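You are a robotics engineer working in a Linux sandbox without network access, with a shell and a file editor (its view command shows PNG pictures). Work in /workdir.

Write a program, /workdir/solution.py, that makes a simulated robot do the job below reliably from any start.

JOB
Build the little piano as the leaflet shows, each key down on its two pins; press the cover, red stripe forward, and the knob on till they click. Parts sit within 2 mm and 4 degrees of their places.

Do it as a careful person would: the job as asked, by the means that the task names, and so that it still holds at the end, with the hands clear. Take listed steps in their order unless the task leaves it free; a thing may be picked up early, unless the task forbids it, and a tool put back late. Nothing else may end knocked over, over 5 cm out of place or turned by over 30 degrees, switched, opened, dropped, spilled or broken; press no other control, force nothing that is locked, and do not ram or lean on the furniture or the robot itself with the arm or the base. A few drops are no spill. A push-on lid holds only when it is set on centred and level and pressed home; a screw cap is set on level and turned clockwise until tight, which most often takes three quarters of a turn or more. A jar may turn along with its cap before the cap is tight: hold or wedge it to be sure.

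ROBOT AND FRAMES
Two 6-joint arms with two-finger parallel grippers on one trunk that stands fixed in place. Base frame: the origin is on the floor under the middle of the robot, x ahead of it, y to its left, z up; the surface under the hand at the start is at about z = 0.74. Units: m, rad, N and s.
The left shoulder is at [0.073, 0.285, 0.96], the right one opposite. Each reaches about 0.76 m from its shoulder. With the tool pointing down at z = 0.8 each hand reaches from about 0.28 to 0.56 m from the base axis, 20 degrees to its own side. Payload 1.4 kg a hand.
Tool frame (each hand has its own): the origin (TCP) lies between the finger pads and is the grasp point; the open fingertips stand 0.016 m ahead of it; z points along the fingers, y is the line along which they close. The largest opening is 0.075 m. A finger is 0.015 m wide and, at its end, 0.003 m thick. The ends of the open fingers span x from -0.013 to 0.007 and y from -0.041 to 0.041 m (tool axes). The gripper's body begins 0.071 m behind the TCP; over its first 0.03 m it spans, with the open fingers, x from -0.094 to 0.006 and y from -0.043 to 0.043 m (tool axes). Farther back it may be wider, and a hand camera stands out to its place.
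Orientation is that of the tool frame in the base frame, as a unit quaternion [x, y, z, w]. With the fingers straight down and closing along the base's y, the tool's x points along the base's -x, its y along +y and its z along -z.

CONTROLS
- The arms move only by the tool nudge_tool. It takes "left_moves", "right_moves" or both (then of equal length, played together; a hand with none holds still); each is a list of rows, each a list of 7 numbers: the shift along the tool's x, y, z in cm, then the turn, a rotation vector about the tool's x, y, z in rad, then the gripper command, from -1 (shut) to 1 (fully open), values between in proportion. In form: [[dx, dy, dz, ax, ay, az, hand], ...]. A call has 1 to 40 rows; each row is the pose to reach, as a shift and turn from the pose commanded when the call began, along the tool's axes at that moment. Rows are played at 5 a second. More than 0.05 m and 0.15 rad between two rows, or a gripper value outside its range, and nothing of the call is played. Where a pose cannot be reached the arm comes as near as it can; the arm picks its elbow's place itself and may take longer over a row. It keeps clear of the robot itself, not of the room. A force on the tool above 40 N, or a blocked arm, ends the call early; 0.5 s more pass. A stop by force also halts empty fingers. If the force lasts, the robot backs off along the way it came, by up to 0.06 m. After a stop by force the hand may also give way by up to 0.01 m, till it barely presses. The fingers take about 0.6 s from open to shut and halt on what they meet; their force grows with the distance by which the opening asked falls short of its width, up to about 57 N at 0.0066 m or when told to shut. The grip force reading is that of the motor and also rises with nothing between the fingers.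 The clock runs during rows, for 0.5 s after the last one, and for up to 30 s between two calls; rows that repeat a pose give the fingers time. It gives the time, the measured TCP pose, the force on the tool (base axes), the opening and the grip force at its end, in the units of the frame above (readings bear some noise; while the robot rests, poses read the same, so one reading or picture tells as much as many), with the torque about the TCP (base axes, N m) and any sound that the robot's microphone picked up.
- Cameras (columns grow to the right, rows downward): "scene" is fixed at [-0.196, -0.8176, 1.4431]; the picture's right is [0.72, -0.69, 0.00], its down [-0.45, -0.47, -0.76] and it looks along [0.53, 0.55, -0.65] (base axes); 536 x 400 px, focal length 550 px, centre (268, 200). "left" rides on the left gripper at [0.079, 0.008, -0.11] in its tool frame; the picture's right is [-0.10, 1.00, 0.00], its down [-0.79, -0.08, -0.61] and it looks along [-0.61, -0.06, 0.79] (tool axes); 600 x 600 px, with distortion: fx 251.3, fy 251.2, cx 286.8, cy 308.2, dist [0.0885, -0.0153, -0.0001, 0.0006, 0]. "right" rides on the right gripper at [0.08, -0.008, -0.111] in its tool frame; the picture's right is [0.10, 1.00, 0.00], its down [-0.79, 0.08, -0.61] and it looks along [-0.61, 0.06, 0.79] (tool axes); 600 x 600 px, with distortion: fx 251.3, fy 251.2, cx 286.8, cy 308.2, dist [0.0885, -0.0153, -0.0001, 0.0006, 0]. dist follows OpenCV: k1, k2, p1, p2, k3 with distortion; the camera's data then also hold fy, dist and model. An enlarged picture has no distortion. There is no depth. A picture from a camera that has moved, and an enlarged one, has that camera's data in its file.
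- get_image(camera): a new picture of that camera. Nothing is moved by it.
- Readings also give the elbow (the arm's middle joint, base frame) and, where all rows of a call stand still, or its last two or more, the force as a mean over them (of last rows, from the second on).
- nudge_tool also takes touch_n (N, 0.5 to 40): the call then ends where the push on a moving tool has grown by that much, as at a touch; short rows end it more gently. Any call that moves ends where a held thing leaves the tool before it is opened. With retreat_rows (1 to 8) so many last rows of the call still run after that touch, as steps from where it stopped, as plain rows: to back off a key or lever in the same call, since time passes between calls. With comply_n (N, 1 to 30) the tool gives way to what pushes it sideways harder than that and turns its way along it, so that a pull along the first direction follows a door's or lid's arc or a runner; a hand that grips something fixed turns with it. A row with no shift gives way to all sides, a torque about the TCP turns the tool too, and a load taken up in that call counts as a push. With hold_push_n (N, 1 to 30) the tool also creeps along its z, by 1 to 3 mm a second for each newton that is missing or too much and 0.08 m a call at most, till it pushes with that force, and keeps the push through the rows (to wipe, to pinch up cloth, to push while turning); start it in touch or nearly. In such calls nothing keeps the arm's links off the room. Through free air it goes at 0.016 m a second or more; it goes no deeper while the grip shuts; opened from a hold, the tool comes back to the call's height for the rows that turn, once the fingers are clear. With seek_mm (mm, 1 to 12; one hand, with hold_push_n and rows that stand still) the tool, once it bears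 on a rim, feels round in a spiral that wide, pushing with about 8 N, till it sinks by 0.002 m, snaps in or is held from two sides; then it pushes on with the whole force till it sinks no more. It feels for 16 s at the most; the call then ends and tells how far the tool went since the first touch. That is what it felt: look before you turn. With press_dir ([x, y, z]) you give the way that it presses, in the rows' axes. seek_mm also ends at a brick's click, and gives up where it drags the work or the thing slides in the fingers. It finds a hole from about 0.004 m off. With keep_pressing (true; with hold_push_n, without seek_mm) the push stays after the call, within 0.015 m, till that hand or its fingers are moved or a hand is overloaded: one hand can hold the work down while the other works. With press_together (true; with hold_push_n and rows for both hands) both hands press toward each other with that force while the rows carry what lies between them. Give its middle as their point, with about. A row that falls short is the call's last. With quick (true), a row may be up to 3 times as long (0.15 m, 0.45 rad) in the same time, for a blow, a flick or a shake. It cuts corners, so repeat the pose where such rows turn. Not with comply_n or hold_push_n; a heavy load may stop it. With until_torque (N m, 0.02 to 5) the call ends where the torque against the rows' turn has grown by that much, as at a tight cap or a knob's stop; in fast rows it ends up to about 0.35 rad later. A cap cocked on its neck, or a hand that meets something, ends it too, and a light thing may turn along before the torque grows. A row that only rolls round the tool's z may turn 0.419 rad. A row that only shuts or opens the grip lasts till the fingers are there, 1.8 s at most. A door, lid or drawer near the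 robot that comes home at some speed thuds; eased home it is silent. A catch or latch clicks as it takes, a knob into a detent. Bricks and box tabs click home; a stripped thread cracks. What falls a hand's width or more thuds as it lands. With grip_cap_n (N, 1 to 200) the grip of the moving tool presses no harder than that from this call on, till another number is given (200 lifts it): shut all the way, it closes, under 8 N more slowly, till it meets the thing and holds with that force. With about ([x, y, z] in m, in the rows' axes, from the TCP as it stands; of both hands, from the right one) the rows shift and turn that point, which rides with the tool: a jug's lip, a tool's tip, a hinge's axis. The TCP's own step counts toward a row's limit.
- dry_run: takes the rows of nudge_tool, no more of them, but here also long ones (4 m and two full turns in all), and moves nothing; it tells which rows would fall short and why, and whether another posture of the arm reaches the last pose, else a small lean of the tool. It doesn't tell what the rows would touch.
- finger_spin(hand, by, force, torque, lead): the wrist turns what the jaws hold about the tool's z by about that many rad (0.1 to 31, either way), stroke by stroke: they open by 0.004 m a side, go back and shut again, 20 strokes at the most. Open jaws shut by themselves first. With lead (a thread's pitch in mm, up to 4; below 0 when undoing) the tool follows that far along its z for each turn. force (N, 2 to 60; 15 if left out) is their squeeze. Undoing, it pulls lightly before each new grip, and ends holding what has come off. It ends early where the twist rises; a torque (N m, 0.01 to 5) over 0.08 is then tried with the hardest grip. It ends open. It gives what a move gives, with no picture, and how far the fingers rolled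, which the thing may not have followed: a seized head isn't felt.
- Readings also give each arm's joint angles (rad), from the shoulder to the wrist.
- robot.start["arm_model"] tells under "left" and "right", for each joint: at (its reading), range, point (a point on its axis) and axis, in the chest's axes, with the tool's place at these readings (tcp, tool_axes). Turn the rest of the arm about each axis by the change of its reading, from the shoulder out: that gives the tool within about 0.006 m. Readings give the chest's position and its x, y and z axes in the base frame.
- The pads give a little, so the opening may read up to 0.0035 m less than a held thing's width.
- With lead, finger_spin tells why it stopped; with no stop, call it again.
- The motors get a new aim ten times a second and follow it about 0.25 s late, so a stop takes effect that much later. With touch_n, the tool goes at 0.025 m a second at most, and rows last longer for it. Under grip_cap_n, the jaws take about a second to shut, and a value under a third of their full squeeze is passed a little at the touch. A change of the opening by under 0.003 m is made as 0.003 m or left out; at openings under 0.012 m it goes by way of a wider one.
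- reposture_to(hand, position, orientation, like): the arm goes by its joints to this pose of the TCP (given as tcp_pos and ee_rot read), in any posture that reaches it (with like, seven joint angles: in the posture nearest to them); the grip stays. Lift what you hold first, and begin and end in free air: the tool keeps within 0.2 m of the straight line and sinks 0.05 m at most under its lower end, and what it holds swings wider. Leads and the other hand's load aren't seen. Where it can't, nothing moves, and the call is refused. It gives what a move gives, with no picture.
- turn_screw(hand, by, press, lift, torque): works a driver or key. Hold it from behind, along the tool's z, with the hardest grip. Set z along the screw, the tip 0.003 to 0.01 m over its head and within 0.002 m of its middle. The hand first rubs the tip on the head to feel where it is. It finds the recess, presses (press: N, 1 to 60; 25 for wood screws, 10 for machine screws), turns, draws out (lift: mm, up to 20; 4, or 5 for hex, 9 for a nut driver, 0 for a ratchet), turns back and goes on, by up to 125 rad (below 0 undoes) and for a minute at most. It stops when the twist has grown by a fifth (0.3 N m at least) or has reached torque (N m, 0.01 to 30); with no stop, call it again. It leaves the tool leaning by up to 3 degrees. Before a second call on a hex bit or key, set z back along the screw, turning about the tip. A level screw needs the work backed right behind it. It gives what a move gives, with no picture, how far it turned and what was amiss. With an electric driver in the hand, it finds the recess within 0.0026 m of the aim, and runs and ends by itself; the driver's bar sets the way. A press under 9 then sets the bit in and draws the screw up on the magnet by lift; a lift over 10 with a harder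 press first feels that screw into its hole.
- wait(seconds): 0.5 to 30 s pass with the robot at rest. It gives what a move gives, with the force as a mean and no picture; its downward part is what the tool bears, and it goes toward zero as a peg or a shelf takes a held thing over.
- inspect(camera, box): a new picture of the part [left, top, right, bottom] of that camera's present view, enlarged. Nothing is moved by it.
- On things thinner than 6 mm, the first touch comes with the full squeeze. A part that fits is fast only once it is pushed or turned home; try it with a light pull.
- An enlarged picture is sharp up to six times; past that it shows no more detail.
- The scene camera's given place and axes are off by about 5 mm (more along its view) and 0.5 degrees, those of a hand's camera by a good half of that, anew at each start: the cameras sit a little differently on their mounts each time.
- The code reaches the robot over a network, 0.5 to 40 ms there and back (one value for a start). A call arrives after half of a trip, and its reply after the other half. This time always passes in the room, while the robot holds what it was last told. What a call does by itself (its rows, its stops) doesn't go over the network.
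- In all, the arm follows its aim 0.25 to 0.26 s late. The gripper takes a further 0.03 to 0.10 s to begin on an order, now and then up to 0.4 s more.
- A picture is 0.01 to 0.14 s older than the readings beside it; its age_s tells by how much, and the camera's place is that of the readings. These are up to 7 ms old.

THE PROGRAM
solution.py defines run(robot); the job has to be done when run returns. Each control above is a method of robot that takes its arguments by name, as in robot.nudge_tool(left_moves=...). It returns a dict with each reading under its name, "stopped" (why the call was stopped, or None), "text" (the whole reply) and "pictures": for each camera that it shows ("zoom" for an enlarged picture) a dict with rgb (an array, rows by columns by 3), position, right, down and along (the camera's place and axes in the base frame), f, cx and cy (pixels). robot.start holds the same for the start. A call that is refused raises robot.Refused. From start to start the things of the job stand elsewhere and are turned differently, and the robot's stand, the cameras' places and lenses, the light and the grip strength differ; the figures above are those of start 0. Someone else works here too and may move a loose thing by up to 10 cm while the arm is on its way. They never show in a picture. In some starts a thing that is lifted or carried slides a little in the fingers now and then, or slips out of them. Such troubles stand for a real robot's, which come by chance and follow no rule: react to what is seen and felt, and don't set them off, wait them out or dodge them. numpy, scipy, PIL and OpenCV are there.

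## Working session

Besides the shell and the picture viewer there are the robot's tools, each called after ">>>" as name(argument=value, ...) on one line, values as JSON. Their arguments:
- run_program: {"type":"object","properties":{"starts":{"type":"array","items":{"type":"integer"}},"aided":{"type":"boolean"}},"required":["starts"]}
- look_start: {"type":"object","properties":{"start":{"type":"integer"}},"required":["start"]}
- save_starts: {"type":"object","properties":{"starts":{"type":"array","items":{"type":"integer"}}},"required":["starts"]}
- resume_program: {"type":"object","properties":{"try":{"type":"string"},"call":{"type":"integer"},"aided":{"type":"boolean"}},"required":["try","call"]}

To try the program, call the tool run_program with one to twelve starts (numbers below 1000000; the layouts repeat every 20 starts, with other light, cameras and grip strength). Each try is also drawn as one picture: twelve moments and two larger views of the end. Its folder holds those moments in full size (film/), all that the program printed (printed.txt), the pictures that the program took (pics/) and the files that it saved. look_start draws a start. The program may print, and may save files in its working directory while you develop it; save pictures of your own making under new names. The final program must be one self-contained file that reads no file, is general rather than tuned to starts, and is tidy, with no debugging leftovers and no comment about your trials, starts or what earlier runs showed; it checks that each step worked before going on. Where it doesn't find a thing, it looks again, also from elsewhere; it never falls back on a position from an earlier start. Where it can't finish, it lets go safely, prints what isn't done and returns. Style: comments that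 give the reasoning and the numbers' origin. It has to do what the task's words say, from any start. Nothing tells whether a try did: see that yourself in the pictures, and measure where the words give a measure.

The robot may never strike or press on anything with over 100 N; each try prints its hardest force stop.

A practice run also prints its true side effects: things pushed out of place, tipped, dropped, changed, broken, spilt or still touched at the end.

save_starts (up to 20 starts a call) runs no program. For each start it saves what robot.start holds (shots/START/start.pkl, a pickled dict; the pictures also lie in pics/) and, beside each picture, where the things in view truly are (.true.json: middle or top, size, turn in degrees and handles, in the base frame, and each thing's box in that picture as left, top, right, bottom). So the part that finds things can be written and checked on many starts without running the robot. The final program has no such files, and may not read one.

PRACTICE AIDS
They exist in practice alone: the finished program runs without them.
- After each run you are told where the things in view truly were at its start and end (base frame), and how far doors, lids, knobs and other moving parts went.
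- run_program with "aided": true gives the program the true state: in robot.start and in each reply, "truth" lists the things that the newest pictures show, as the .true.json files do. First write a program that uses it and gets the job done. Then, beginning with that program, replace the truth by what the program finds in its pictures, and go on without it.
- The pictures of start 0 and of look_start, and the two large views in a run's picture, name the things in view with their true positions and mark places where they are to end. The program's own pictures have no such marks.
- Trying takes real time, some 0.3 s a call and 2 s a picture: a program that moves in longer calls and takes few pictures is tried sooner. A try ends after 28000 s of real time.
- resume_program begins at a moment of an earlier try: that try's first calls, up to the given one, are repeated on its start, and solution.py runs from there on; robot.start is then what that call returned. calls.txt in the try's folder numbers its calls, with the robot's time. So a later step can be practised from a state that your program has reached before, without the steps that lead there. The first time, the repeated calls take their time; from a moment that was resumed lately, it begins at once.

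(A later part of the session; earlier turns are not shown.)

>>> run_program(starts=[205,208,209,210,211,213,214,215,216,219])

```text
start 205: the program ran to its end; ended at 953 s after 604 calls; force stops 0; side effects: none; picture: runs/052_start205/film.png
truly, at the start (base frame, m): key bed middle [0.398, 0.016, 0.765], turned -95.0 degrees; c note key middle [0.314, 0.307, 0.752], turned -2.0 degrees; sharp key middle [0.412, -0.198, 0.758], turned -88.0 degrees; d note key middle [0.522, 0.303, 0.752], turned 0.0 degrees; sharp key middle [0.412, -0.244, 0.758], turned -91.0 degrees; e note key middle [0.262, 0.308, 0.752], turned 0.0 degrees; f note key middle [0.418, 0.305, 0.752], turned 1.0 degrees; sharp key middle [0.413, -0.29, 0.758], turned -90.0 degrees; g note key middle [0.37, 0.342, 0.752], turned 2.0 degrees; sharp key middle [0.412, -0.336, 0.758], turned -92.0 degrees; a note key middle [0.47, 0.304, 0.752], turned -2.0 degrees; sharp key middle [0.412, -0.382, 0.758], turned -89.0 degrees; b note key middle [0.265, -0.27, 0.752], turned 179.0 degrees; top c note key middle [0.317, -0.27, 0.752], turned -179.0 degrees; key cover middle [0.525, -0.29, 0.754], turned -90.0 degrees; volume knob middle [0.47, 0.42, 0.753], turned 56.0 degrees
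truly, at the end (base frame, m): key bed middle [0.332, -0.007, 0.765], turned -90.0 degrees; c note key middle [0.326, 0.059, 0.767], turned -90.0 degrees; sharp key middle [0.35, -0.02, 0.773], turned -90.0 degrees; d note key middle [0.326, 0.036, 0.767], turned -90.0 degrees; sharp key middle [0.35, -0.074, 0.773], turned -90.0 degrees; e note key middle [0.326, 0.012, 0.767], turned -90.0 degrees; f note key middle [0.326, -0.011, 0.767], turned -90.0 degrees; sharp key middle [0.35, -0.047, 0.773], turned -90.0 degrees; g note key middle [0.325, -0.035, 0.767], turned -90.0 degrees; sharp key middle [0.351, 0.021, 0.773], turned -90.0 degrees; a note key middle [0.325, -0.058, 0.767], turned -90.0 degrees; sharp key middle [0.351, 0.05, 0.773], turned -90.0 degrees; b note key middle [0.325, -0.082, 0.767], turned -90.0 degrees; top c note key middle [0.325, -0.105, 0.767], turned -90.0 degrees; key cover middle [0.403, -0.023, 0.788], turned -90.0 degrees; volume knob middle [0.314, 0.094, 0.788], turned 38.0 degrees
built

start 208: the program ran to its end; ended at 980 s after 605 calls; force stops 0; side effects: none; picture: runs/052_start208/film.png
truly, at the start (base frame, m): key bed middle [0.405, 0.003, 0.765], turned -17.0 degrees; c note key middle [0.32, 0.288, 0.752], turned -1.0 degrees; sharp key middle [0.417, -0.207, 0.758], turned -87.0 degrees; d note key middle [0.528, 0.288, 0.752], turned 1.0 degrees; sharp key middle [0.417, -0.253, 0.758], turned -90.0 degrees; e note key middle [0.268, 0.288, 0.752], turned 1.0 degrees; f note key middle [0.424, 0.288, 0.752], turned 2.0 degrees; sharp key middle [0.418, -0.299, 0.758], turned -89.0 degrees; g note key middle [0.372, 0.288, 0.752], turned 0.0 degrees; sharp key middle [0.418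, -0.345, 0.758], turned -91.0 degrees; a note key middle [0.476, 0.288, 0.752], turned -1.0 degrees; sharp key middle [0.419, -0.391, 0.758], turned -88.0 degrees; b note key middle [0.27, -0.281, 0.752], turned 180.0 degrees; top c note key middle [0.322, -0.28, 0.752], turned -178.0 degrees; key cover middle [0.53, -0.298, 0.754], turned -89.0 degrees; volume knob middle [0.398, 0.413, 0.753], turned -90.0 degrees
truly, at the end (base frame, m): key bed middle [0.35, 0.002, 0.765], turned -91.0 degrees; c note key middle [0.345, 0.069, 0.767], turned -91.0 degrees; sharp key middle [0.367, -0.064, 0.773], turned -91.0 degrees; d note key middle [0.344, 0.046, 0.767], turned -91.0 degrees; sharp key middle [0.367, -0.038, 0.773], turned -91.0 degrees; e note key middle [0.343, 0.022, 0.767], turned -91.0 degrees; f note key middle [0.343, -0.002, 0.767], turned -91.0 degrees; sharp key middle [0.368, -0.011, 0.773], turned -91.0 degrees; g note key middle [0.343, -0.025, 0.767], turned -91.0 degrees; sharp key middle [0.369, 0.059, 0.773], turned -91.0 degrees; a note key middle [0.342, -0.049, 0.767], turned -91.0 degrees; sharp key middle [0.368, 0.031, 0.773], turned -91.0 degrees; b note key middle [0.342, -0.072, 0.767], turned -91.0 degrees; top c note key middle [0.341, -0.096, 0.767], turned -91.0 degrees; key cover middle [0.421, -0.015, 0.788], turned -91.0 degrees; volume knob middle [0.333, 0.104, 0.788], turned -110.0 degrees
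built

start 209: the program ran to its end; ended at 1002 s after 636 calls; force stops 0; side effects: none; picture: runs/052_start209/film.png
truly, at the start (base frame, m): key bed middle [0.341, -0.075, 0.765], turned -91.0 degrees; c note key middle [0.32, 0.188, 0.752], turned -1.0 degrees; sharp key middle [0.414, -0.294, 0.758], turned -86.0 degrees; d note key middle [0.528, 0.188, 0.752], turned 1.0 degrees; sharp key middle [0.416, -0.34, 0.758], turned -89.0 degrees; e note key middle [0.268, 0.188, 0.752], turned 1.0 degrees; f note key middle [0.424, 0.188, 0.752], turned 2.0 degrees; sharp key middle [0.417, -0.386, 0.758], turned -88.0 degrees; g note key middle [0.372, 0.188, 0.752], turned 0.0 degrees; sharp key middle [0.419, -0.432, 0.758], turned -90.0 degrees; a note key middle [0.476, 0.188, 0.752], turned -1.0 degrees; sharp key middle [0.42, -0.478, 0.758], turned -87.0 degrees; b note key middle [0.269, -0.371, 0.752], turned -179.0 degrees; top c note key middle [0.321, -0.369, 0.752], turned -177.0 degrees; key cover middle [0.53, -0.382, 0.754], turned -88.0 degrees; volume knob middle [0.398, 0.313, 0.753], turned -90.0 degrees
truly, at the end (base frame, m): key bed middle [0.268, -0.074, 0.765], turned -89.0 degrees; c note key middle [0.26, -0.009, 0.767], turned -89.0 degrees; sharp key middle [0.287, -0.141, 0.773], turned -89.0 degrees; d note key middle [0.26, -0.032, 0.767], turned -89.0 degrees; sharp key middle [0.285, -0.045, 0.773], turned -89.0 degrees; e note key middle [0.261, -0.056, 0.767], turned -89.0 degrees; f note key middle [0.261, -0.079, 0.767], turned -89.0 degrees; sharp key middle [0.286, -0.087, 0.773], turned -89.0 degrees; g note key middle [0.262, -0.102, 0.767], turned -89.0 degrees; sharp key middle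 [0.285, -0.018, 0.773], turned -89.0 degrees; a note key middle [0.262, -0.126, 0.767], turned -89.0 degrees; sharp key middle [0.287, -0.114, 0.773], turned -89.0 degrees; b note key middle [0.263, -0.149, 0.767], turned -89.0 degrees; top c note key middle [0.263, -0.173, 0.767], turned -89.0 degrees; key cover middle [0.339, -0.089, 0.788], turned -89.0 degrees; volume knob middle [0.247, 0.027, 0.788], turned -92.0 degrees
built

start 210: the program ran to its end; ended at 1018 s after 621 calls; force stops 0; side effects: none; picture: runs/052_start210/film.png
truly, at the start (base frame, m): key bed middle [0.467, -0.033, 0.765], turned 1.0 degrees; c note key middle [0.37, 0.238, 0.752], turned -1.0 degrees; sharp key middle [0.474, -0.256, 0.758], turned -89.0 degrees; d note key middle [0.578, 0.238, 0.752], turned 1.0 degrees; sharp key middle [0.472, -0.302, 0.758], turned -92.0 degrees; e note key middle [0.318, 0.238, 0.752], turned 1.0 degrees; f note key middle [0.474, 0.238, 0.752], turned 2.0 degrees; sharp key middle [0.471, -0.348, 0.758], turned -91.0 degrees; g note key middle [0.422, 0.238, 0.752], turned 0.0 degrees; sharp key middle [0.468, -0.409, 0.758], turned 88.0 degrees; a note key middle [0.526, 0.238, 0.752], turned -1.0 degrees; sharp key middle [0.469, -0.44, 0.758], turned -90.0 degrees; b note key middle [0.324, -0.324, 0.752], turned 178.0 degrees; top c note key middle [0.376, -0.325, 0.752], turned 180.0 degrees; key cover middle [0.584, -0.35, 0.754], turned -91.0 degrees; volume knob middle [0.527, 0.367, 0.753], turned 24.0 degrees
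truly, at the end (base frame, m): key bed middle [0.381, -0.017, 0.765], turned -91.0 degrees; c note key middle [0.376, 0.049, 0.767], turned -91.0 degrees; sharp key middle [0.399, -0.057, 0.773], turned -91.0 degrees; d note key middle [0.376, 0.026, 0.767], turned -91.0 degrees; sharp key middle [0.4, 0.011, 0.773], turned -91.0 degrees; e note key middle [0.376, 0.002, 0.767], turned -91.0 degrees; f note key middle [0.375, -0.021, 0.767], turned -91.0 degrees; sharp key middle [0.4, -0.03, 0.773], turned -91.0 degrees; g note key middle [0.375, -0.045, 0.767], turned -91.0 degrees; sharp key middle [0.399, -0.084, 0.773], turned -91.0 degrees; a note key middle [0.374, -0.069, 0.767], turned -91.0 degrees; sharp key middle [0.401, 0.039, 0.773], turned -91.0 degrees; b note key middle [0.374, -0.092, 0.767], turned -91.0 degrees; top c note key middle [0.374, -0.116, 0.767], turned -91.0 degrees; key cover middle [0.452, -0.034, 0.788], turned -91.0 degrees; volume knob middle [0.364, 0.085, 0.788], turned 14.0 degrees
built

start 211: the program ran to its end; ended at 1140 s after 702 calls; force stops 0; side effects: none; picture: runs/052_start211/film.png
truly, at the start (base frame, m): key bed middle [0.509, -0.026, 0.765], turned 164.0 degrees; c note key middle [0.425, 0.235, 0.752], turned 1.0 degrees; sharp key middle [0.513, -0.248, 0.758], turned -88.0 degrees; d note key middle [0.633, 0.241, 0.752], turned 3.0 degrees; sharp key middle [0.513, -0.294, 0.758], turned -91.0 degrees; e note key middle [0.373, 0.233, 0.752], turned 3.0 degrees; f note key middle [0.529, 0.238, 0.752], turned 4.0 degrees; sharp key middle [0.513, -0.34, 0.758], turned -90.0 degrees; g note key middle [0.477, 0.237, 0.752], turned 2.0 degrees; sharp key middle [0.513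, -0.386, 0.758], turned -92.0 degrees; a note key middle [0.581, 0.24, 0.752], turned 1.0 degrees; sharp key middle [0.513, -0.432, 0.758], turned -89.0 degrees; b note key middle [0.365, -0.32, 0.752], turned 179.0 degrees; top c note key middle [0.417, -0.32, 0.752], turned -179.0 degrees; key cover middle [0.625, -0.34, 0.754], turned -90.0 degrees; volume knob middle [0.633, 0.363, 0.753], turned 146.0 degrees
truly, at the end (base frame, m): key bed middle [0.42, -0.016, 0.765], turned -92.0 degrees; c note key middle [0.417, 0.051, 0.767], turned -92.0 degrees; sharp key middle [0.436, -0.083, 0.773], turned -92.0 degrees; d note key middle [0.416, 0.027, 0.767], turned -92.0 degrees; sharp key middle [0.439, -0.029, 0.773], turned -92.0 degrees; e note key middle [0.415, 0.004, 0.767], turned -92.0 degrees; f note key middle [0.414, -0.02, 0.767], turned -92.0 degrees; sharp key middle [0.437, -0.056, 0.773], turned -92.0 degrees; g note key middle [0.413, -0.043, 0.767], turned -92.0 degrees; sharp key middle [0.441, 0.04, 0.773], turned -92.0 degrees; a note key middle [0.412, -0.067, 0.767], turned -92.0 degrees; sharp key middle [0.44, 0.012, 0.773], turned -92.0 degrees; b note key middle [0.412, -0.091, 0.767], turned -92.0 degrees; top c note key middle [0.411, -0.114, 0.767], turned -92.0 degrees; key cover middle [0.491, -0.034, 0.788], turned -92.0 degrees; volume knob middle [0.406, 0.086, 0.788], turned 136.0 degrees
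built

start 213: the program ran to its end; ended at 1118 s after 686 calls; force stops 0; side effects: none; picture: runs/052_start213/film.png
truly, at the start (base frame, m): key bed middle [0.314, -0.143, 0.765], turned -163.0 degrees; c note key middle [0.274, 0.145, 0.752], turned -1.0 degrees; sharp key middle [0.363, -0.356, 0.758], turned -88.0 degrees; d note key middle [0.482, 0.144, 0.752], turned 1.0 degrees; sharp key middle [0.363, -0.402, 0.758], turned -91.0 degrees; e note key middle [0.222, 0.145, 0.752], turned 1.0 degrees; f note key middle [0.378, 0.144, 0.752], turned 2.0 degrees; sharp key middle [0.363, -0.448, 0.758], turned -90.0 degrees; g note key middle [0.326, 0.145, 0.752], turned 0.0 degrees; sharp key middle [0.363, -0.494, 0.758], turned -92.0 degrees; a note key middle [0.43, 0.144, 0.752], turned -1.0 degrees; sharp key middle [0.363, -0.54, 0.758], turned -89.0 degrees; b note key middle [0.215, -0.428, 0.752], turned 179.0 degrees; top c note key middle [0.267, -0.428, 0.752], turned -179.0 degrees; key cover middle [0.475, -0.448, 0.754], turned -90.0 degrees; volume knob middle [0.352, 0.27, 0.753], turned -90.0 degrees
truly, at the end (base frame, m): key bed middle [0.326, -0.104, 0.765], turned -70.0 degrees; c note key middle [0.297, -0.044, 0.767], turned -70.0 degrees; sharp key middle [0.356, -0.135, 0.773], turned -70.0 degrees; d note key middle [0.305, -0.066, 0.767], turned -70.0 degrees; sharp key middle [0.347, -0.11, 0.773], turned -70.0 degrees; e note key middle [0.313, -0.088, 0.767], turned -70.0 degrees; f note key middle [0.321, -0.11, 0.767], turned -71.0 degrees; sharp key middle [0.365, -0.16, 0.773], turned -70.0 degrees; g note key middle [0.329, -0.132, 0.767], turned -71.0 degrees; sharp key middle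 [0.324, -0.045, 0.773], turned -71.0 degrees; a note key middle [0.337, -0.155, 0.767], turned -70.0 degrees; sharp key middle [0.333, -0.071, 0.773], turned -70.0 degrees; b note key middle [0.345, -0.177, 0.767], turned -71.0 degrees; top c note key middle [0.353, -0.199, 0.767], turned -71.0 degrees; key cover middle [0.398, -0.095, 0.788], turned -71.0 degrees; volume knob middle [0.274, -0.015, 0.788], turned -66.0 degrees
built

start 214: the program ran to its end; ended at 1230 s after 758 calls; force stops 0; side effects: none; picture: runs/052_start214/film.png
truly, at the start (base frame, m): key bed middle [0.31, 0.018, 0.765], turned -169.0 degrees; c note key middle [0.27, 0.288, 0.752], turned -1.0 degrees; sharp key middle [0.362, -0.198, 0.758], turned -88.0 degrees; d note key middle [0.478, 0.288, 0.752], turned 1.0 degrees; sharp key middle [0.362, -0.244, 0.758], turned -91.0 degrees; e note key middle [0.218, 0.288, 0.752], turned 1.0 degrees; f note key middle [0.374, 0.288, 0.752], turned 2.0 degrees; sharp key middle [0.363, -0.29, 0.758], turned -90.0 degrees; g note key middle [0.322, 0.288, 0.752], turned 0.0 degrees; sharp key middle [0.362, -0.336, 0.758], turned -92.0 degrees; a note key middle [0.426, 0.288, 0.752], turned -1.0 degrees; sharp key middle [0.338, -0.383, 0.758], turned 83.0 degrees; b note key middle [0.215, -0.27, 0.752], turned 179.0 degrees; top c note key middle [0.267, -0.27, 0.752], turned -179.0 degrees; key cover middle [0.475, -0.29, 0.754], turned -90.0 degrees; volume knob middle [0.348, 0.413, 0.753], turned -90.0 degrees
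truly, at the end (base frame, m): key bed middle [0.309, 0.016, 0.765], turned -92.0 degrees; c note key middle [0.305, 0.083, 0.767], turned -92.0 degrees; sharp key middle [0.329, 0.072, 0.773], turned -92.0 degrees; d note key middle [0.304, 0.059, 0.767], turned -92.0 degrees; sharp key middle [0.328, 0.045, 0.773], turned -92.0 degrees; e note key middle [0.303, 0.036, 0.767], turned -92.0 degrees; f note key middle [0.303, 0.012, 0.767], turned -92.0 degrees; sharp key middle [0.327, 0.003, 0.773], turned -92.0 degrees; g note key middle [0.302, -0.011, 0.767], turned -92.0 degrees; sharp key middle [0.326, -0.024, 0.773], turned -92.0 degrees; a note key middle [0.301, -0.035, 0.767], turned -92.0 degrees; sharp key middle [0.325, -0.05, 0.773], turned -92.0 degrees; b note key middle [0.301, -0.058, 0.767], turned -92.0 degrees; top c note key middle [0.3, -0.082, 0.767], turned -92.0 degrees; key cover middle [0.38, -0.001, 0.788], turned -92.0 degrees; volume knob middle [0.293, 0.118, 0.788], turned -115.0 degrees
built

start 215: the program ran to its end; ended at 1249 s after 726 calls; force stops 0; side effects: none; picture: runs/052_start215/film.png
truly, at the start (base frame, m): key bed middle [0.446, -0.057, 0.765], turned -89.0 degrees; c note key middle [0.37, 0.238, 0.752], turned -1.0 degrees; sharp key middle [0.465, -0.264, 0.758], turned -86.0 degrees; d note key middle [0.578, 0.238, 0.752], turned 1.0 degrees; sharp key middle [0.466, -0.31, 0.758], turned -89.0 degrees; e note key middle [0.318, 0.238, 0.752], turned 1.0 degrees; f note key middle [0.474, 0.238, 0.752], turned 2.0 degrees; sharp key middle [0.467, -0.356, 0.758], turned -88.0 degrees; g note key middle [0.422, 0.238, 0.752], turned 0.0 degrees; sharp key middle [0.469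, -0.402, 0.758], turned -90.0 degrees; a note key middle [0.526, 0.238, 0.752], turned -1.0 degrees; sharp key middle [0.47, -0.448, 0.758], turned -87.0 degrees; b note key middle [0.319, -0.34, 0.752], turned -179.0 degrees; top c note key middle [0.371, -0.338, 0.752], turned -177.0 degrees; key cover middle [0.58, -0.353, 0.754], turned -88.0 degrees; volume knob middle [0.448, 0.363, 0.753], turned -90.0 degrees
truly, at the end (base frame, m): key bed middle [0.389, -0.016, 0.765], turned -88.0 degrees; c note key middle [0.381, 0.05, 0.767], turned -88.0 degrees; sharp key middle [0.411, -0.082, 0.773], turned -88.0 degrees; d note key middle [0.381, 0.027, 0.767], turned -87.0 degrees; sharp key middle [0.409, -0.054, 0.773], turned -88.0 degrees; e note key middle [0.383, 0.003, 0.767], turned -88.0 degrees; f note key middle [0.384, -0.02, 0.767], turned -88.0 degrees; sharp key middle [0.407, 0.013, 0.773], turned -87.0 degrees; g note key middle [0.384, -0.044, 0.767], turned -87.0 degrees; sharp key middle [0.408, -0.028, 0.773], turned -88.0 degrees; a note key middle [0.385, -0.067, 0.767], turned -88.0 degrees; sharp key middle [0.406, 0.041, 0.773], turned -88.0 degrees; b note key middle [0.386, -0.091, 0.767], turned -88.0 degrees; top c note key middle [0.388, -0.114, 0.767], turned -88.0 degrees; key cover middle [0.461, -0.029, 0.788], turned -88.0 degrees; volume knob middle [0.367, 0.085, 0.788], turned -99.0 degrees
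built

start 216: the program ran to its end; ended at 1113 s after 695 calls; force stops 0; side effects: none; picture: runs/052_start216/film.png
truly, at the start (base frame, m): key bed middle [0.439, -0.144, 0.765], turned 178.0 degrees; c note key middle [0.37, 0.138, 0.752], turned -1.0 degrees; sharp key middle [0.46, -0.344, 0.758], turned -86.0 degrees; d note key middle [0.578, 0.138, 0.752], turned 1.0 degrees; sharp key middle [0.462, -0.39, 0.758], turned -89.0 degrees; e note key middle [0.318, 0.138, 0.752], turned 1.0 degrees; f note key middle [0.474, 0.138, 0.752], turned 2.0 degrees; sharp key middle [0.463, -0.436, 0.758], turned -88.0 degrees; g note key middle [0.422, 0.138, 0.752], turned 0.0 degrees; sharp key middle [0.465, -0.482, 0.758], turned -90.0 degrees; a note key middle [0.526, 0.138, 0.752], turned -1.0 degrees; sharp key middle [0.359, -0.527, 0.758], turned -81.0 degrees; b note key middle [0.315, -0.421, 0.752], turned -179.0 degrees; top c note key middle [0.367, -0.419, 0.752], turned -177.0 degrees; key cover middle [0.576, -0.432, 0.754], turned -88.0 degrees; volume knob middle [0.529, 0.27, 0.753], turned 59.0 degrees
truly, at the end (base frame, m): key bed middle [0.343, -0.061, 0.765], turned -88.0 degrees; c note key middle [0.335, 0.005, 0.767], turned -88.0 degrees; sharp key middle [0.362, -0.073, 0.773], turned -88.0 degrees; d note key middle [0.336, -0.018, 0.767], turned -88.0 degrees; sharp key middle [0.363, -0.127, 0.773], turned -88.0 degrees; e note key middle [0.336, -0.042, 0.767], turned -89.0 degrees; f note key middle [0.337, -0.065, 0.767], turned -88.0 degrees; sharp key middle [0.36, -0.032, 0.773], turned -88.0 degrees; g note key middle [0.337, -0.089, 0.767], turned -88.0 degrees; sharp key middle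 [0.359, -0.004, 0.773], turned -88.0 degrees; a note key middle [0.338, -0.112, 0.767], turned -88.0 degrees; sharp key middle [0.362, -0.1, 0.773], turned -88.0 degrees; b note key middle [0.339, -0.136, 0.767], turned -88.0 degrees; top c note key middle [0.34, -0.16, 0.767], turned -88.0 degrees; key cover middle [0.415, -0.075, 0.788], turned -88.0 degrees; volume knob middle [0.321, 0.04, 0.788], turned 58.0 degrees
built

start 219: the program ran to its end; ended at 1338 s after 828 calls; force stops 0; side effects: none; picture: runs/052_start219/film.png
truly, at the start (base frame, m): key bed middle [0.34, -0.064, 0.765], turned -177.0 degrees; c note key middle [0.27, 0.188, 0.752], turned -1.0 degrees; sharp key middle [0.367, -0.308, 0.758], turned -90.0 degrees; d note key middle [0.478, 0.188, 0.752], turned 1.0 degrees; sharp key middle [0.366, -0.354, 0.758], turned -93.0 degrees; e note key middle [0.218, 0.188, 0.752], turned 1.0 degrees; f note key middle [0.374, 0.188, 0.752], turned 2.0 degrees; sharp key middle [0.364, -0.4, 0.758], turned -92.0 degrees; g note key middle [0.322, 0.188, 0.752], turned 0.0 degrees; sharp key middle [0.363, -0.446, 0.758], turned -94.0 degrees; a note key middle [0.426, 0.188, 0.752], turned -1.0 degrees; sharp key middle [0.361, -0.492, 0.758], turned -91.0 degrees; b note key middle [0.218, -0.375, 0.752], turned 177.0 degrees; top c note key middle [0.27, -0.377, 0.752], turned 179.0 degrees; key cover middle [0.477, -0.404, 0.754], turned -92.0 degrees; volume knob middle [0.358, 0.317, 0.753], turned -19.0 degrees
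truly, at the end (base frame, m): key bed middle [0.3, -0.046, 0.765], turned -92.0 degrees; c note key middle [0.296, 0.02, 0.767], turned -92.0 degrees; sharp key middle [0.316, -0.113, 0.773], turned -92.0 degrees; d note key middle [0.295, -0.003, 0.767], turned -92.0 degrees; sharp key middle [0.318, -0.06, 0.773], turned -92.0 degrees; e note key middle [0.294, -0.026, 0.767], turned -92.0 degrees; f note key middle [0.293, -0.05, 0.767], turned -92.0 degrees; sharp key middle [0.319, -0.018, 0.773], turned -93.0 degrees; g note key middle [0.293, -0.073, 0.767], turned -92.0 degrees; sharp key middle [0.32, 0.01, 0.773], turned -92.0 degrees; a note key middle [0.291, -0.097, 0.767], turned -92.0 degrees; sharp key middle [0.316, -0.087, 0.773], turned -92.0 degrees; b note key middle [0.29, -0.121, 0.767], turned -92.0 degrees; top c note key middle [0.29, -0.144, 0.767], turned -92.0 degrees; key cover middle [0.37, -0.065, 0.788], turned -92.0 degrees; volume knob middle [0.285, 0.056, 0.788], turned -27.0 degrees
built
```

```bash
cd /workdir; python3 dev/lg.py 052 | cut -c1-420
```

```text
== 052_start205
cal [1.1 1.5 2.7] sssssssstroke left 8/8 
E left b0 p0 s0 c0.0 !closer0.00
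E left b0 p0 s0 c0.0 !again0.00 S S
E left b0 p0 s0 c0.0 z0.2 !hold[77.1, 69.3, 0.2, 1.2, -1.0, 5.1, -0.7, -0.1]... G. f0.7
B right b0 p0 s0 c0.0 z-0.9 !hold[88.2, 92.5, 0.1, 1.7, -3.8, 9.1, -0.1, 0.3].... G. f0.2
sharp right b0 p0 s0 c0.0 !closer0.38 z0.1... G. f0.1
quiet: 12
== 052_start208
cal [1.2 2.  3. ] sssssssstroke left 27/27 
D left b0 p0 s0 c0.0 !closer0.01
D left b0 p0 s0 c0.0 !again0.01 S S S
sharp right b0 p0 s0 c0.0 z-2.3! z-0.2... G. f0.6
sharp right b0 p0 s0 c0.0 !closer0.38 z0.9 !hold[85.1, 77.8, 0.2, -3.7, 5.2, -0.9, -0.3, 0.5].. G. f-0.1
quiet: 13
== 052_start209
cal [0.9 1.6 2. ] sssssssssstroke left 5/5 
 !bed[18.7, 7.2] !bed[18.9, 7.2]
A left b0 p10 s0 c0.3 z-0.0.. !PLAY left None None 11.30 ["rm can: row 13 (row 13: the arm would meet the robot's body; short by 0.003 m and 0.0 rad)"] G.... !PLAY left None None 11.30 ["rm can: row 14 (row 14: the arm would meet the robot's body; short by 0.005 m and 0.0 rad)"] G![0.0, -0.2, 0.4, 5.0, 0.2, 0.4, 5.1] .!... G![0.0, -0.5, 0.3, 6.6, -0.3, 0.3, 6.0] . f0.9
knob left b0 p0 s0 c0.0 z1.1... G. !PLAY left stopped in row 9 (left hand): it sank and bears again, or is held from two sides; the commanded pose is now the measured one None 22.30 []. P1
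quiet: 13
== 052_start210
cal [1.  1.9 2.3] sssssssstroke right 33/33 
G left b0 p10 s0 c0.3 z0.9 !hold[89.0, 93.2, 0.2, 1.7, -6.1, 6.8, 0.4, -0.2]... G. f0.5
B right b0 p0 s0 c0.0 z-1.2. !hold[82.1, 53.6, -0.2, -0.0, 0.1, 0.1, -0.2, 0.1].. G. f1.3
top C right b0 p0 s0 c0.0 z-0.9 !hold[64.7, 52.7, 0.2, -0.3, 0.2, 0.2, 0.0, -0.4]. !hold[75.2, 54.9, 0.0, 0.0, -0.1, 0.1, 0.0, 0.0]... G. f0.6
sharp right b1 p0 s0 c0.0 z0.2 !set down [ 493.7 -415.   744.     0.     0.   -30. ]
knob left b0 p10 s0 c0.3 z-1.9 z0.4 !hold[54.8, 85.2, 0.3, 0.6, 1.0, 0.3, 0.3, 0.0]... G. P1
quiet: 11
== 052_start211
cal [1.2 1.8 2.2] ssssssssstroke right 24/37 stroke right 15/15 stroke left 5/5 stroke left 4/4 
A left b0 p20 s-6 c1.6 !closer0.40 z1.4... G. f0.3
sharp right b0 p0 s0 c0.0 z0.1 !hold[86.9, 79.5, 0.0, -3.5, 5.6, -1.2, -0.0, 0.1]... G. f0.1
cover right b1 p20 s-16 c3.3 z1.4 !hold[32.7, 81.8, -0.3, 0.5, -2.4, -0.2, 0.6, 0.2] !hold[34.6, 81.0, -0.0, 0.5, -2.1, -0.3, 0.4, 0.3] !hold[36.1, 80.5, -0.4, 0.5, -2.3, -0.2, 0.6, 0.2] !hold[35.1, 80.9, -0.8, 0.4, -2.6, -0.2, 0.7, 0.2] !hold[35.0, 79.8, -0.5, 0.4, -2.6, -0.2, 0.7, 0.2] !hold[37.2, 81.0, -0.7, 0.4, -2.6, -0.2, 0.7, 0.2] !set down [ 487.2 -253.7  744.     0.     0.   180. ]
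knob left b0 p20 s0 c1.4 z7.4! z8.9! z2.9! !bed[18.2, 9.5]. !bed[43.3, 17.0].. G. P1
quiet: 12
== 052_start213
cal [1.2 1.6 2.3] ssssssssstroke right 29/29 
C right b0 p10 s0 c0.3 !again0.04 S S
E right b0 p10 s0 c0.3 !again0.02
E right b0 p10 s0 c0.3 !again0.02 S S
E right b0 p10 s0 c0.3 !again0.02 S S
E right b0 p10 s0 c0.3 !again0.04 S S
E right b0 p10 s0 c0.3 !again0.02 S S
F right b0 p20 s-6 c1.6 !again0.05
F right b0 p20 s-6 c1.6 !again0.05 S S
G right b0 p10 s-6 c0.6 !again0.10
A right b0 p20 s-11 c2.3 !again0.15
A right b0 p28 s-6 c2.9 z2.7! z0.2.. G. f0.2
top C right b0 p0 s0 c0.0 !closer0.00
top C right b0 p0 s0 c0.0 !again0.00 S S
quiet: 14
== 052_start214
cal [1.1 2.  3.3] ssssssssssssstroke left 22/22 
B right b0 p0 s-6 c0.3 !PLAY right None None 75.00 [" can: row 18 (row 18: the arm would meet the robot's body; short by 0.007 m and 0.052 rad)"] !PLAY right None None 32.90 [" arm can: row 6 (row 6: the arm would meet the robot's body; short by 0.004 m and 0.0 rad)"] !PLAY right None None 32.90 ["rm can: row 1 (row 1: the arm would meet the robot's body; short by 0.003 m and 0.017 rad)"] z28.9!
B right b0 p0 s-11 c0.9 z-0.4 !PLAY right stopped in row 2 (right hand): the held thing left the tool; the commanded pose is now the measured one None 12.20 [].... G. f-0.1
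sharp right b0 p0 s0 c0.0 z-0.1 !hold[87.7, 82.6, -0.0, -4.0, 6.4, -2.3, 0.6, 0.1].. G.... G![12.75, -1.5, 1.9, 21.0, -1.5, 1.9, 20.7] .! f0.0
sharp right b0 p0 s0 c0.0 z-0.9...... G.! f-0.1
sharp right b1 p0 s0 c0.0 z-0.2 !set down [ 328.  -354.2  744.     0.     0.   -30. ]
sharp right b0 p0 s0 c0.0 z-1.7!... G. f0.2
knob left b0 p0 s0 c0.0 z0.4... G....!. G![0.0, -0.9, -1.3, 10.3, -0.5, 2.3, 11.9] . P1
quiet: 10
== 052_start215
cal [1.  1.5 1.5] sssssssstroke left 8/8 stroke left 3/3 stroke left 4/4 stroke left 4/4 
G left b0 p10 s0 c0.3 z1.6...... G.! f0.5
sharp right b0 p0 s0 c0.0 !closer0.41 z-0.1.... G. !hold[82.7, 72.6, 0.3, 1.1, 1.7, 4.0, -0.2, -0.2]..! G![8.86, -0.1, 1.6, 21.2, -0.4, 1.6, 20.9] . f0.7
sharp right b0 p0 s0 c0.0 !closer0.49 z0.2...... G.! f-0.2
sharp right b0 p0 s0 c0.0 !closer0.47 z0.6 !hold[91.4, 80.0, 0.1, -2.3, 8.3, -1.5, 0.4, 0.1]..... G. f-0.1
quiet: 11
== 052_start216
cal [1.2 2.4 2.7] sssssssstroke right 34/34 stroke right 8/8 
C left b0 p-10 s0 c0.3 !again0.05 S S
D left b0 p0 s-6 c0.3 !again0.14 S S
A left b0 p20 s0 c1.4 !closer0.18 z-1.8 z-2.1..... G. f0.6
cover right b1 p0 s0 c0.0 z3.0! z-1.8.. G. P1
knob left b0 p10 s0 c0.3 !again0.00 S S
knob left b0 p10 s0 c0.3 z4.4! z4.4! z4.6!... G. P1
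quiet: 12
== 052_start219
cal [1.3 2.4 2.6] ssssssssssssstroke right 31/31 
C left b0 p0 s0 c0.0 !again0.16 S S
E left b0 p0 s6 c0.3 !again0.07
G left b0 p0 s0 c0.0 !again0.16
A left b0 p0 s0 c0.0 !again0.18
top C right b0 p0 s0 c0.0 !closer0.00
top C right b0 p0 s0 c0.0 !again0.00 S S
top C right b0 p0 s-6 c0.3 z-0.1 !PLAY right stopped in row 9 (right hand): the held thing left the tool; the commanded pose is now the measured one None 0.00 [] !SLIPPED [ 206.1 -361.2  795.4 -126.1 -123.8    7.7] S S
top C right b0 p0 s-6 c0.3 z0.3... G....!. G![10.9, 1.1, 0.2, 10.4, 1.2, 0.2, 11.0] ..... G![11.01, -0.8, -1.2, 11.7, -0.0, -1.2, 12.3] .... G![11.56, 0.7, -1.3, 11.5, 0.4, -1.3, 12.0] ....... G![11.54, 0.8, -0.6, 19.1, 0.4, -0.6, 18.7] . f-0.3
quiet: 14
```

View /workdir/runs/052_start219/film.png

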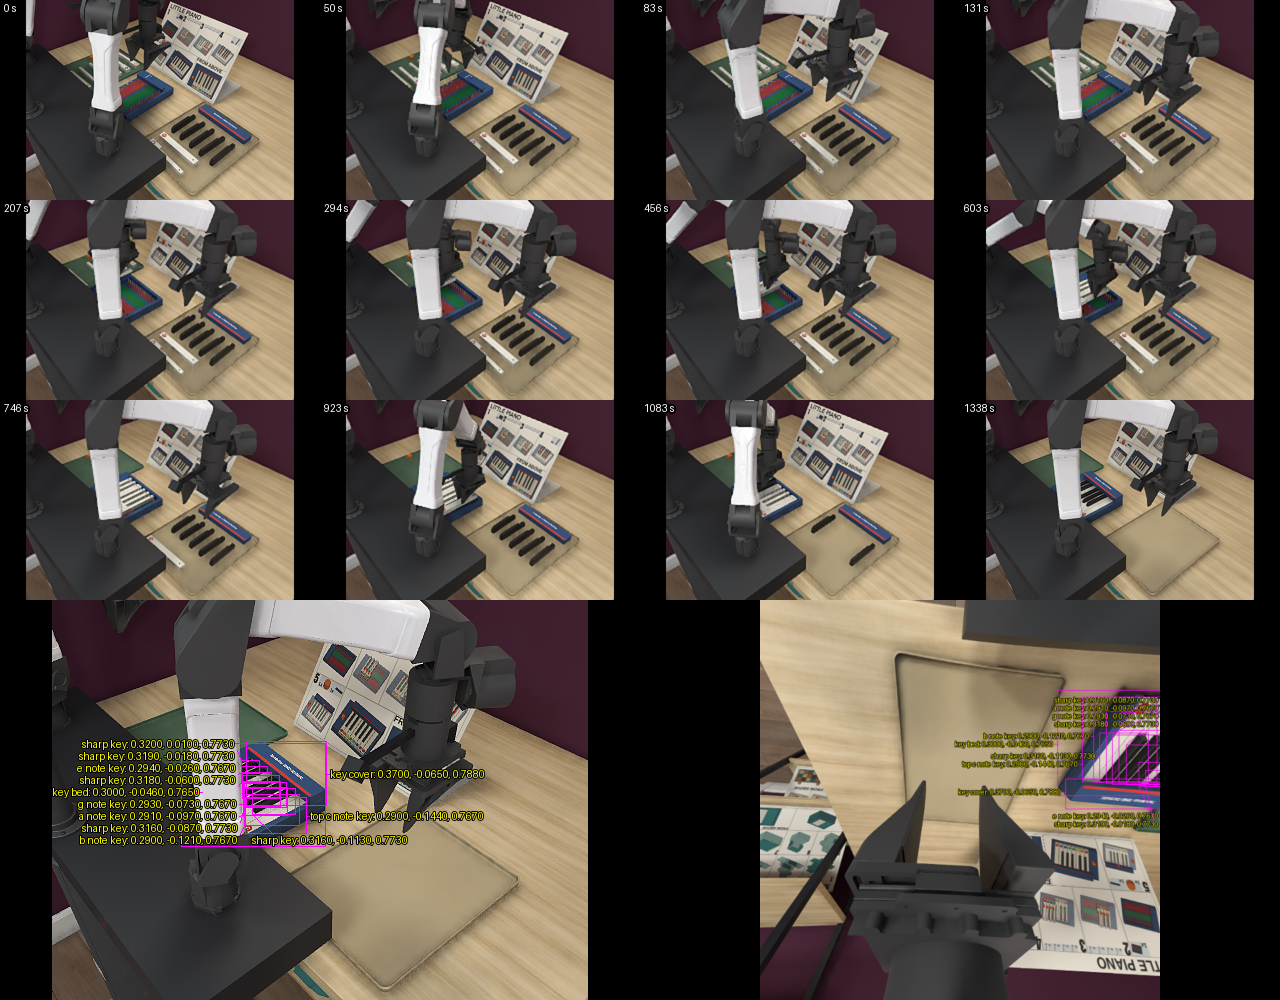

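```bash
cd /workdir; grep -n -E "pick|again|survey|calibrated|bed at|CHECKPOINT|closer" runs/052_start213/log.txt | cut -c1-200 | head -75; cat dev/dv.py
```

```text
15:  67 calibrated [0.9 1.3 1.2 1.6 1.6 2.3 1.  1.2 1.5 1.1 1.1 1.2] -0.07 [-17.8   8.9   0.2   8.1   0.3  86. ] [ 23.   -4.7   2.1  32.8 -73.8 -35.2]
16:  84 survey [255.5 143.5] {} G90/100 C89/100 F92/100 E67/100 A91/100 knob87/100
17: 104 survey [355.5 143.5] {} D93/100 A93/100 C92/100 F92/100 G86/100 knob86/100
18: 124 survey [ 255.5 -446.5] {} B81/100 top C92/100 sharp81/61 sharp87/53 sharp70/49 sharp84/51 sharp82/63
19: 146 survey [ 355.5 -446.5] {} top C91/100 cover89/100 sharp64/81 sharp64/54 sharp64/73 sharp71/41 sharp66/45
20: 152 survey [218.  148.3] {'distance': 280.0} C89/100 G91/100 E75/100 F92/100
21: 156 survey [476.9 145.3] {'distance': 280.0} A92/100 D91/100
22: 161 survey [ 204.  -435.9] {'distance': 280.0} B92/100 top C92/100
23: 166 survey [ 466.8 -456.8] {'distance': 280.0} cover90/100
24: 166 CHECKPOINT 96 stock
25: 166 bed at [ 290.2 -151.1  743.9   -0.    -0.  -163.4] 16.55 goal [ 304.1 -121.6  743.9    0.     0.   -70. ] 7.20 [0. 0. 0.]
32: 190 bed at [ 321.5 -124.3  744.8   -0.1    0.2  -71.1] 7.42 goal [280.  -85.1 744.8   0.    0.  -90. ] 7.06 [-14.2   2.1   0. ]
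33: 190 CHECKPOINT 113 C
34: 190 pick C right back0 pitch10 slant0 cost0.3 room 20.00
35: 194    again 0.04 1.00 [ 0.7  5.3 -0.8 -0.5 -0.   0.9] 741.84
36: 198 survey [270. 145.] {} G89/100 C91/100 F92/100 A92/100 E71/100
37: 201 survey [267.6 158.5] {'distance': 280.0} G91/100 F91/100 C91/100 E78/100
38: 201 pick C left back0 pitch-10 slant0 cost0.3 room 20.00
39: 205    again 0.93 1.00 [-2.  -1.4 -1.3  0.1  0.4 -0.1] 740.24
43: 210    closer 0.93 [-0.8 -1.4 -0.5  0.1  0.  -0.2]
44: 210    at pick [1.5 0.1 0. ]
69: 241 CHECKPOINT 155 D
70: 241 pick D left back0 pitch0 slant0 cost0.0 room 20.00
71: 246    again 0.93 1.00 [-2.   9.7 -0.1 -0.1  0.1 -0.6] 739.79
74: 249    closer 0.93 [-1.2 -3.2 -1.6  0.   0.  -0.4]
75: 250    at pick [0.4 0.4 0.5]
99: 281 CHECKPOINT 186 E
100: 281 pick E right back0 pitch10 slant0 cost0.3 room 7.00
101: 287    again 0.02 1.00 [ 6.6 10.  -0.   0.   0.   0.7] 742.51
102: 287 pick E right back0 pitch10 slant0 cost0.3 room 20.00
103: 290    again 0.02 1.00 [-2.7 -4.3  0.2 -0.1 -0.  -1. ] 742.73
104: 296 survey [216.4 158.1] {} G91/100 F91/100 E79/100 A94/100
105: 298 survey [218.  145.9] {} G91/100 F90/100 A94/100 E83/100
106: 298 pick E right back0 pitch10 slant0 cost0.3 room 20.00
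107: 303    again 0.02 1.00 [0.1 4.9 0.2 0.1 0.  0.7] 743.03
108: 308 survey [216.  159.1] {} G92/100 F92/100 E78/100 A94/100
109: 310 survey [218.  145.9] {} G92/100 A94/100 F93/100 E83/100
110: 310 pick E right back0 pitch10 slant0 cost0.3 room 20.00
111: 316    again 0.04 1.00 [0.3 5.7 0.6 0.3 0.  0.4] 742.98
112: 321 survey [216.2 158.4] {} G91/100 F91/100 E80/100 A93/100
113: 323 survey [218.  145.9] {} G92/100 F92/100 E82/100 A94/100
114: 323 pick E right back0 pitch10 slant0 cost0.3 room 20.00
115: 329    again 0.02 1.00 [0.6 5.6 0.1 0.1 0.  0.8] 742.90
116: 334 survey [216.  158.6] {} G91/100 F91/100 E76/100 A93/100
117: 336 survey [218.  145.9] {} G92/100 F93/100 A94/100 E83/100
118: 336 pick E right back0 pitch10 slant0 cost0.3 room 20.00
119: 341    again 0.94 1.00 [-8.1 -2.   6.5  0.6 -0.1  0.4] 749.09
122: 344    closer 0.95 [ 1.2 -0.9 -0.4 -0.   0.  -0.2]
123: 344    at pick [-0.7  1.4  0.8]
148: 372 CHECKPOINT 267 F
149: 372 pick F right back0 pitch20 slant-6 cost1.6 room 7.00
150: 375    again 0.05 1.00 [ 3.6 -5.7 -0.3  0.   0.  -3.7] 741.30
151: 375 pick F right back0 pitch20 slant-6 cost1.6 room 20.00
152: 377    again 0.05 1.00 [-0.2  4.4  3.   0.7  0.   0.1] 745.47
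153: 381 survey [372.3 156.4] {} G90/100 A91/100 F91/100
154: 383 survey [374.6 143.3] {} A91/100 G87/100 F89/100
155: 383 pick F right back0 pitch20 slant-6 cost1.6 room 19.30
156: 388    again 0.94 1.00 [-5.9  0.9  7.9 -0.   0.7  0.3] 748.41
159: 390    closer 0.92 [ 1.7 -1.2 -0.8  0.1  0.1 -0.2]
160: 391    at pick [0.9 0.4 2.1]
162: 393    at pick [ 0.3 -0.  -0.2]
186: 416 CHECKPOINT 317 G
187: 416 pick G right back0 pitch10 slant-6 cost0.6 room 7.00
188: 420    again 0.10 1.00 [-1.6 -8.2 -0.9 -0.4 -0.   0.1] 741.36
189: 420 pick G right back0 pitch10 slant-6 cost0.6 room 20.00
190: 422    again 0.91 1.00 [-6.2  0.3  7.9 -0.1  0.9  0.3] 748.58
193: 425    closer 0.92 [ 1.8 -1.4 -0.8  0.2  0.  -0.3]
194: 425    at pick [-0.6 -2.1 -0.9]
219: 459 CHECKPOINT 354 A
220: 459 pick A right back0 pitch20 slant-11 cost2.3 room 7.00
221: 462    again 0.15 1.00 [-7.1  3.1  9.1  0.4 -0.1 -0. ] 748.94
222: 462 pick A right back0 pitch28 slant-6 cost2.9 room 20.00
223: 465    again 0.92 1.00 [-2.5  0.5  9.3  0.2  0.4  0.1] 750.00
226: 467    closer 0.93 [-0.2 -0.3 -1.8 -0.1  0.   0. ]
227: 468    at pick [ 0.4 -0.6  2.7]
from piano import *
import pickle,glob,json,time,sys
from PIL import Image
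np.set_printoptions(precision=2,suppress=True,linewidth=200)
def show(T): v=untwist(T); return np.r_[v[:3],np.degrees(v[3:])]
def rect(p,T,xr,yr,res=0.2,grid=10,gamma=1):
    X,Y=np.meshgrid(np.arange(xr[0],xr[1],res),np.arange(yr[1],yr[0],-res))
    uv=p.pixels(apply(T,np.stack([X,Y,X*0],-1))).astype(np.float32)
    im=np.clip(cv2.remap(p.rgb,uv[...,0],uv[...,1],cv2.INTER_CUBIC),0,255); im=(255*(im/255.)**gamma).astype(np.uint8)
    if grid:
        for x in np.arange(np.ceil(xr[0]/grid),xr[1]/grid)*grid:
            u=int(round((x-xr[0])/res)); im[::4,u:u+1]=(255,255,255); cv2.putText(im,'%g'%x,(u-10,10),0,0.36,(255,255,0),1)
        for y in np.arange(np.ceil(yr[0]/grid),yr[1]/grid)*grid:
            v=int(round((yr[1]-y)/res)); im[v:v+1,::4]=(255,255,255); cv2.putText(im,'%g'%y,(0,v+3),0,0.36,(255,255,0),1)
    return im
def mont(ims,cols=3,size=None,out='/workdir/view/a.png'):
    if size: ims=[cv2.resize(i,(size,int(size*i.shape[0]/i.shape[1])),interpolation=cv2.INTER_AREA) for i in ims]
    H=max(i.shape[0] for i in ims);W=max(i.shape[1] for i in ims); m=np.zeros((H*((len(ims)+cols-1)//cols),W*min(cols,len(ims)),3),np.uint8)
    for k,i in enumerate(ims): m[k//cols*H:k//cols*H+i.shape[0],k%cols*W:k%cols*W+i.shape[1]]=i
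    Image.fromarray(m).save(out)
def logs(pat='/workdir/runs/01[56]_*'):
    for d in sorted(glob.glob(pat)):
        start,log,tr=pickle.load(open(d+'/log.pkl','rb')); yield d.split('/')[-1],type('R',(),dict(start=start)),log,tr
def loadpic(path):
    p=json.load(open(path[:-4]+'.json')); p['rgb']=np.array(Image.open(path).convert('RGB')); P=Picture(p)
    U,_,V=np.linalg.svd(np.array([p['right'],p['down'],p['along']]).T); P.T=pose(U@V,np.array(p['position'])*1000); return P
def draw(p,m,scale=1,gamma=1):
    im=cv2.resize((255*(p.rgb/255)**gamma).astype(np.uint8),None,fx=scale,fy=scale,interpolation=cv2.INTER_CUBIC)
    if not m.expected: return im
    off=np.full(len(m.at),9.); off[m.found]=m.offsets
    for u,o in zip((m.at+.5)*scale-.5,off):
        cv2.circle(im,(int(u[0]*16),int(u[1]*16)),18,(0,255,0) if abs(o)<1 else (255,255,0) if o<9 else (255,0,255),-1,cv2.LINE_AA,4)
    return im
def truth_pose(t,origin=(0,0,0)):
    return flat(t['centre'][0]*1000,t['centre'][1]*1000,t['foot_top_z'][0]*1000,np.radians(t['yaw']))@shift(*origin)
from scipy.spatial import cKDTree
def edges_of(body):
    return np.vstack([np.hstack([apply(P,s.edges[:,:3]),s.edges[:,9:],np.abs(s.edges[:,3:6]@P[:3,:3].T)]) for s,P in body])
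def ba(build,P,free,obs,reaches,sig=3.,verbose=True):
    """obs: dict(items=[(pic,arg)],pose,guess,spread,pivot,others(arg,T)). build(P,arg)->body"""
    P0=dict(P); P=dict(P)
    for reach in reaches:
        cache={}
        def get(arg):
            if arg not in cache:
                b=build(P,arg); E=edges_of(b); D=[]
                for k in free:
                    E2=edges_of(build({**P,k:P[k]+1e-3},arg)); d,j=cKDTree(E2).query(E); D.append(np.where(d[:,None]<0.02,(E2[j]-E)[:,:4]/1e-3,0))
                cache[arg]=b,np.stack(D,-1) if D else np.zeros((len(E),4,0))
            return cache[arg]
        data=[]
        for o in obs:
            c=shift(*o.get('pivot',(0,0,0))); A=[];B=[];r=[]; o['ms']=[]
            for p,arg in o['items']:
                b,D=get(arg); m=EdgeMatch(p,[(s,inv(c)@T) for s,T in b],o['pose']@c,o['others'](arg,o['pose']) if 'others' in o else [],reach); o['ms'].append(m)
                A.append(m.rows); r.append(m.offsets); B.append(np.einsum('ni,nik->nk',m.rows[:,:3],D[m.index,:3])+np.linalg.norm(m.rows[:,:3],axis=1)[:,None]*D[m.index,3])
            pr=np.diag(1/np.array(o['spread'],float)**2)
            data.append([np.vstack(A),np.vstack(B),np.concatenate(r),pr,pr@untwist(inv(o['pose']@c)@o['guess']@c),np.zeros(6),c])
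        dq=np.zeros(len(free))
        for scale in np.geomspace(reach,max(0.5,reach/5),5):
            H=np.eye(len(free))/sig**2; g=np.array([P0[k]-P[k] for k in free])/sig**2; back=[]
            for A,B,r,pr,pull,mv,c in data:
                w=1/(1+((r-A@mv-B@dq)/scale)**2)**2/max(1,reach/3)**2/2; I=np.linalg.inv(A.T@(A*w[:,None])+pr); K=B.T@(A*w[:,None]); u=I@(A.T@(w*r)+pull)
                H+=B.T@(B*w[:,None])-K@I@K.T; g+=B.T@(w*r)-K@u; back.append((u,I@K.T))
            dq=np.linalg.solve(H,g) if len(free) else dq
            for d,(u,V) in zip(data,back): d[5]=u-V@dq
        res=[]
        for o,(A,B,r,pr,pull,mv,c) in zip(obs,data):
            o['pose']=o['pose']@c@twist(mv)@inv(c); e=r-A@mv-B@dq; res.append(e); o['score']=(np.abs(e)<1).sum()/(sum(m.expected for m in o['ms'])+1)
        for k,x in zip(free,dq): P[k]+=x
        if verbose: print(reach,'n',sum(map(len,res)),'med',np.median(np.abs(np.concatenate(res))).round(3),'score',np.mean([o['score'] for o in obs]).round(2))
    if len(free): print(', '.join('%s=%.2f(%.2f)'%(k,P[k],s) for k,s in zip(free,np.sqrt(np.diag(np.linalg.inv(H))))))
    return P
def kept(run):
    out=[]
    for tag,cam,mount,width,ps,*a in pickle.load(open(glob.glob('/workdir/runs/%s*/kept.pkl'%run)[0],'rb')):
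        if tag=='tau': continue
        P=[]
        for d in ps:
            p=Picture.__new__(Picture); p.__dict__.update(d); p.rgb=cv2.imdecode(d['rgb'],1).astype(np.float32); P.append(p)
        v=View.__new__(View); v.camera=cam; v.mount=mount; v.width=width; v.picture=P[0]; v.hand=[(s,inv(mount)@T) for s,T in gripper(width)]
        yield (tag,v,P,*a)
PARTS={p.name:p for p,_ in STEPS}
def state(run,call):
    return restore(Builder,Counted(None),open(glob.glob('/workdir/runs/%s*/state_%d.pkl'%(run,call))[0],'rb').read())
```

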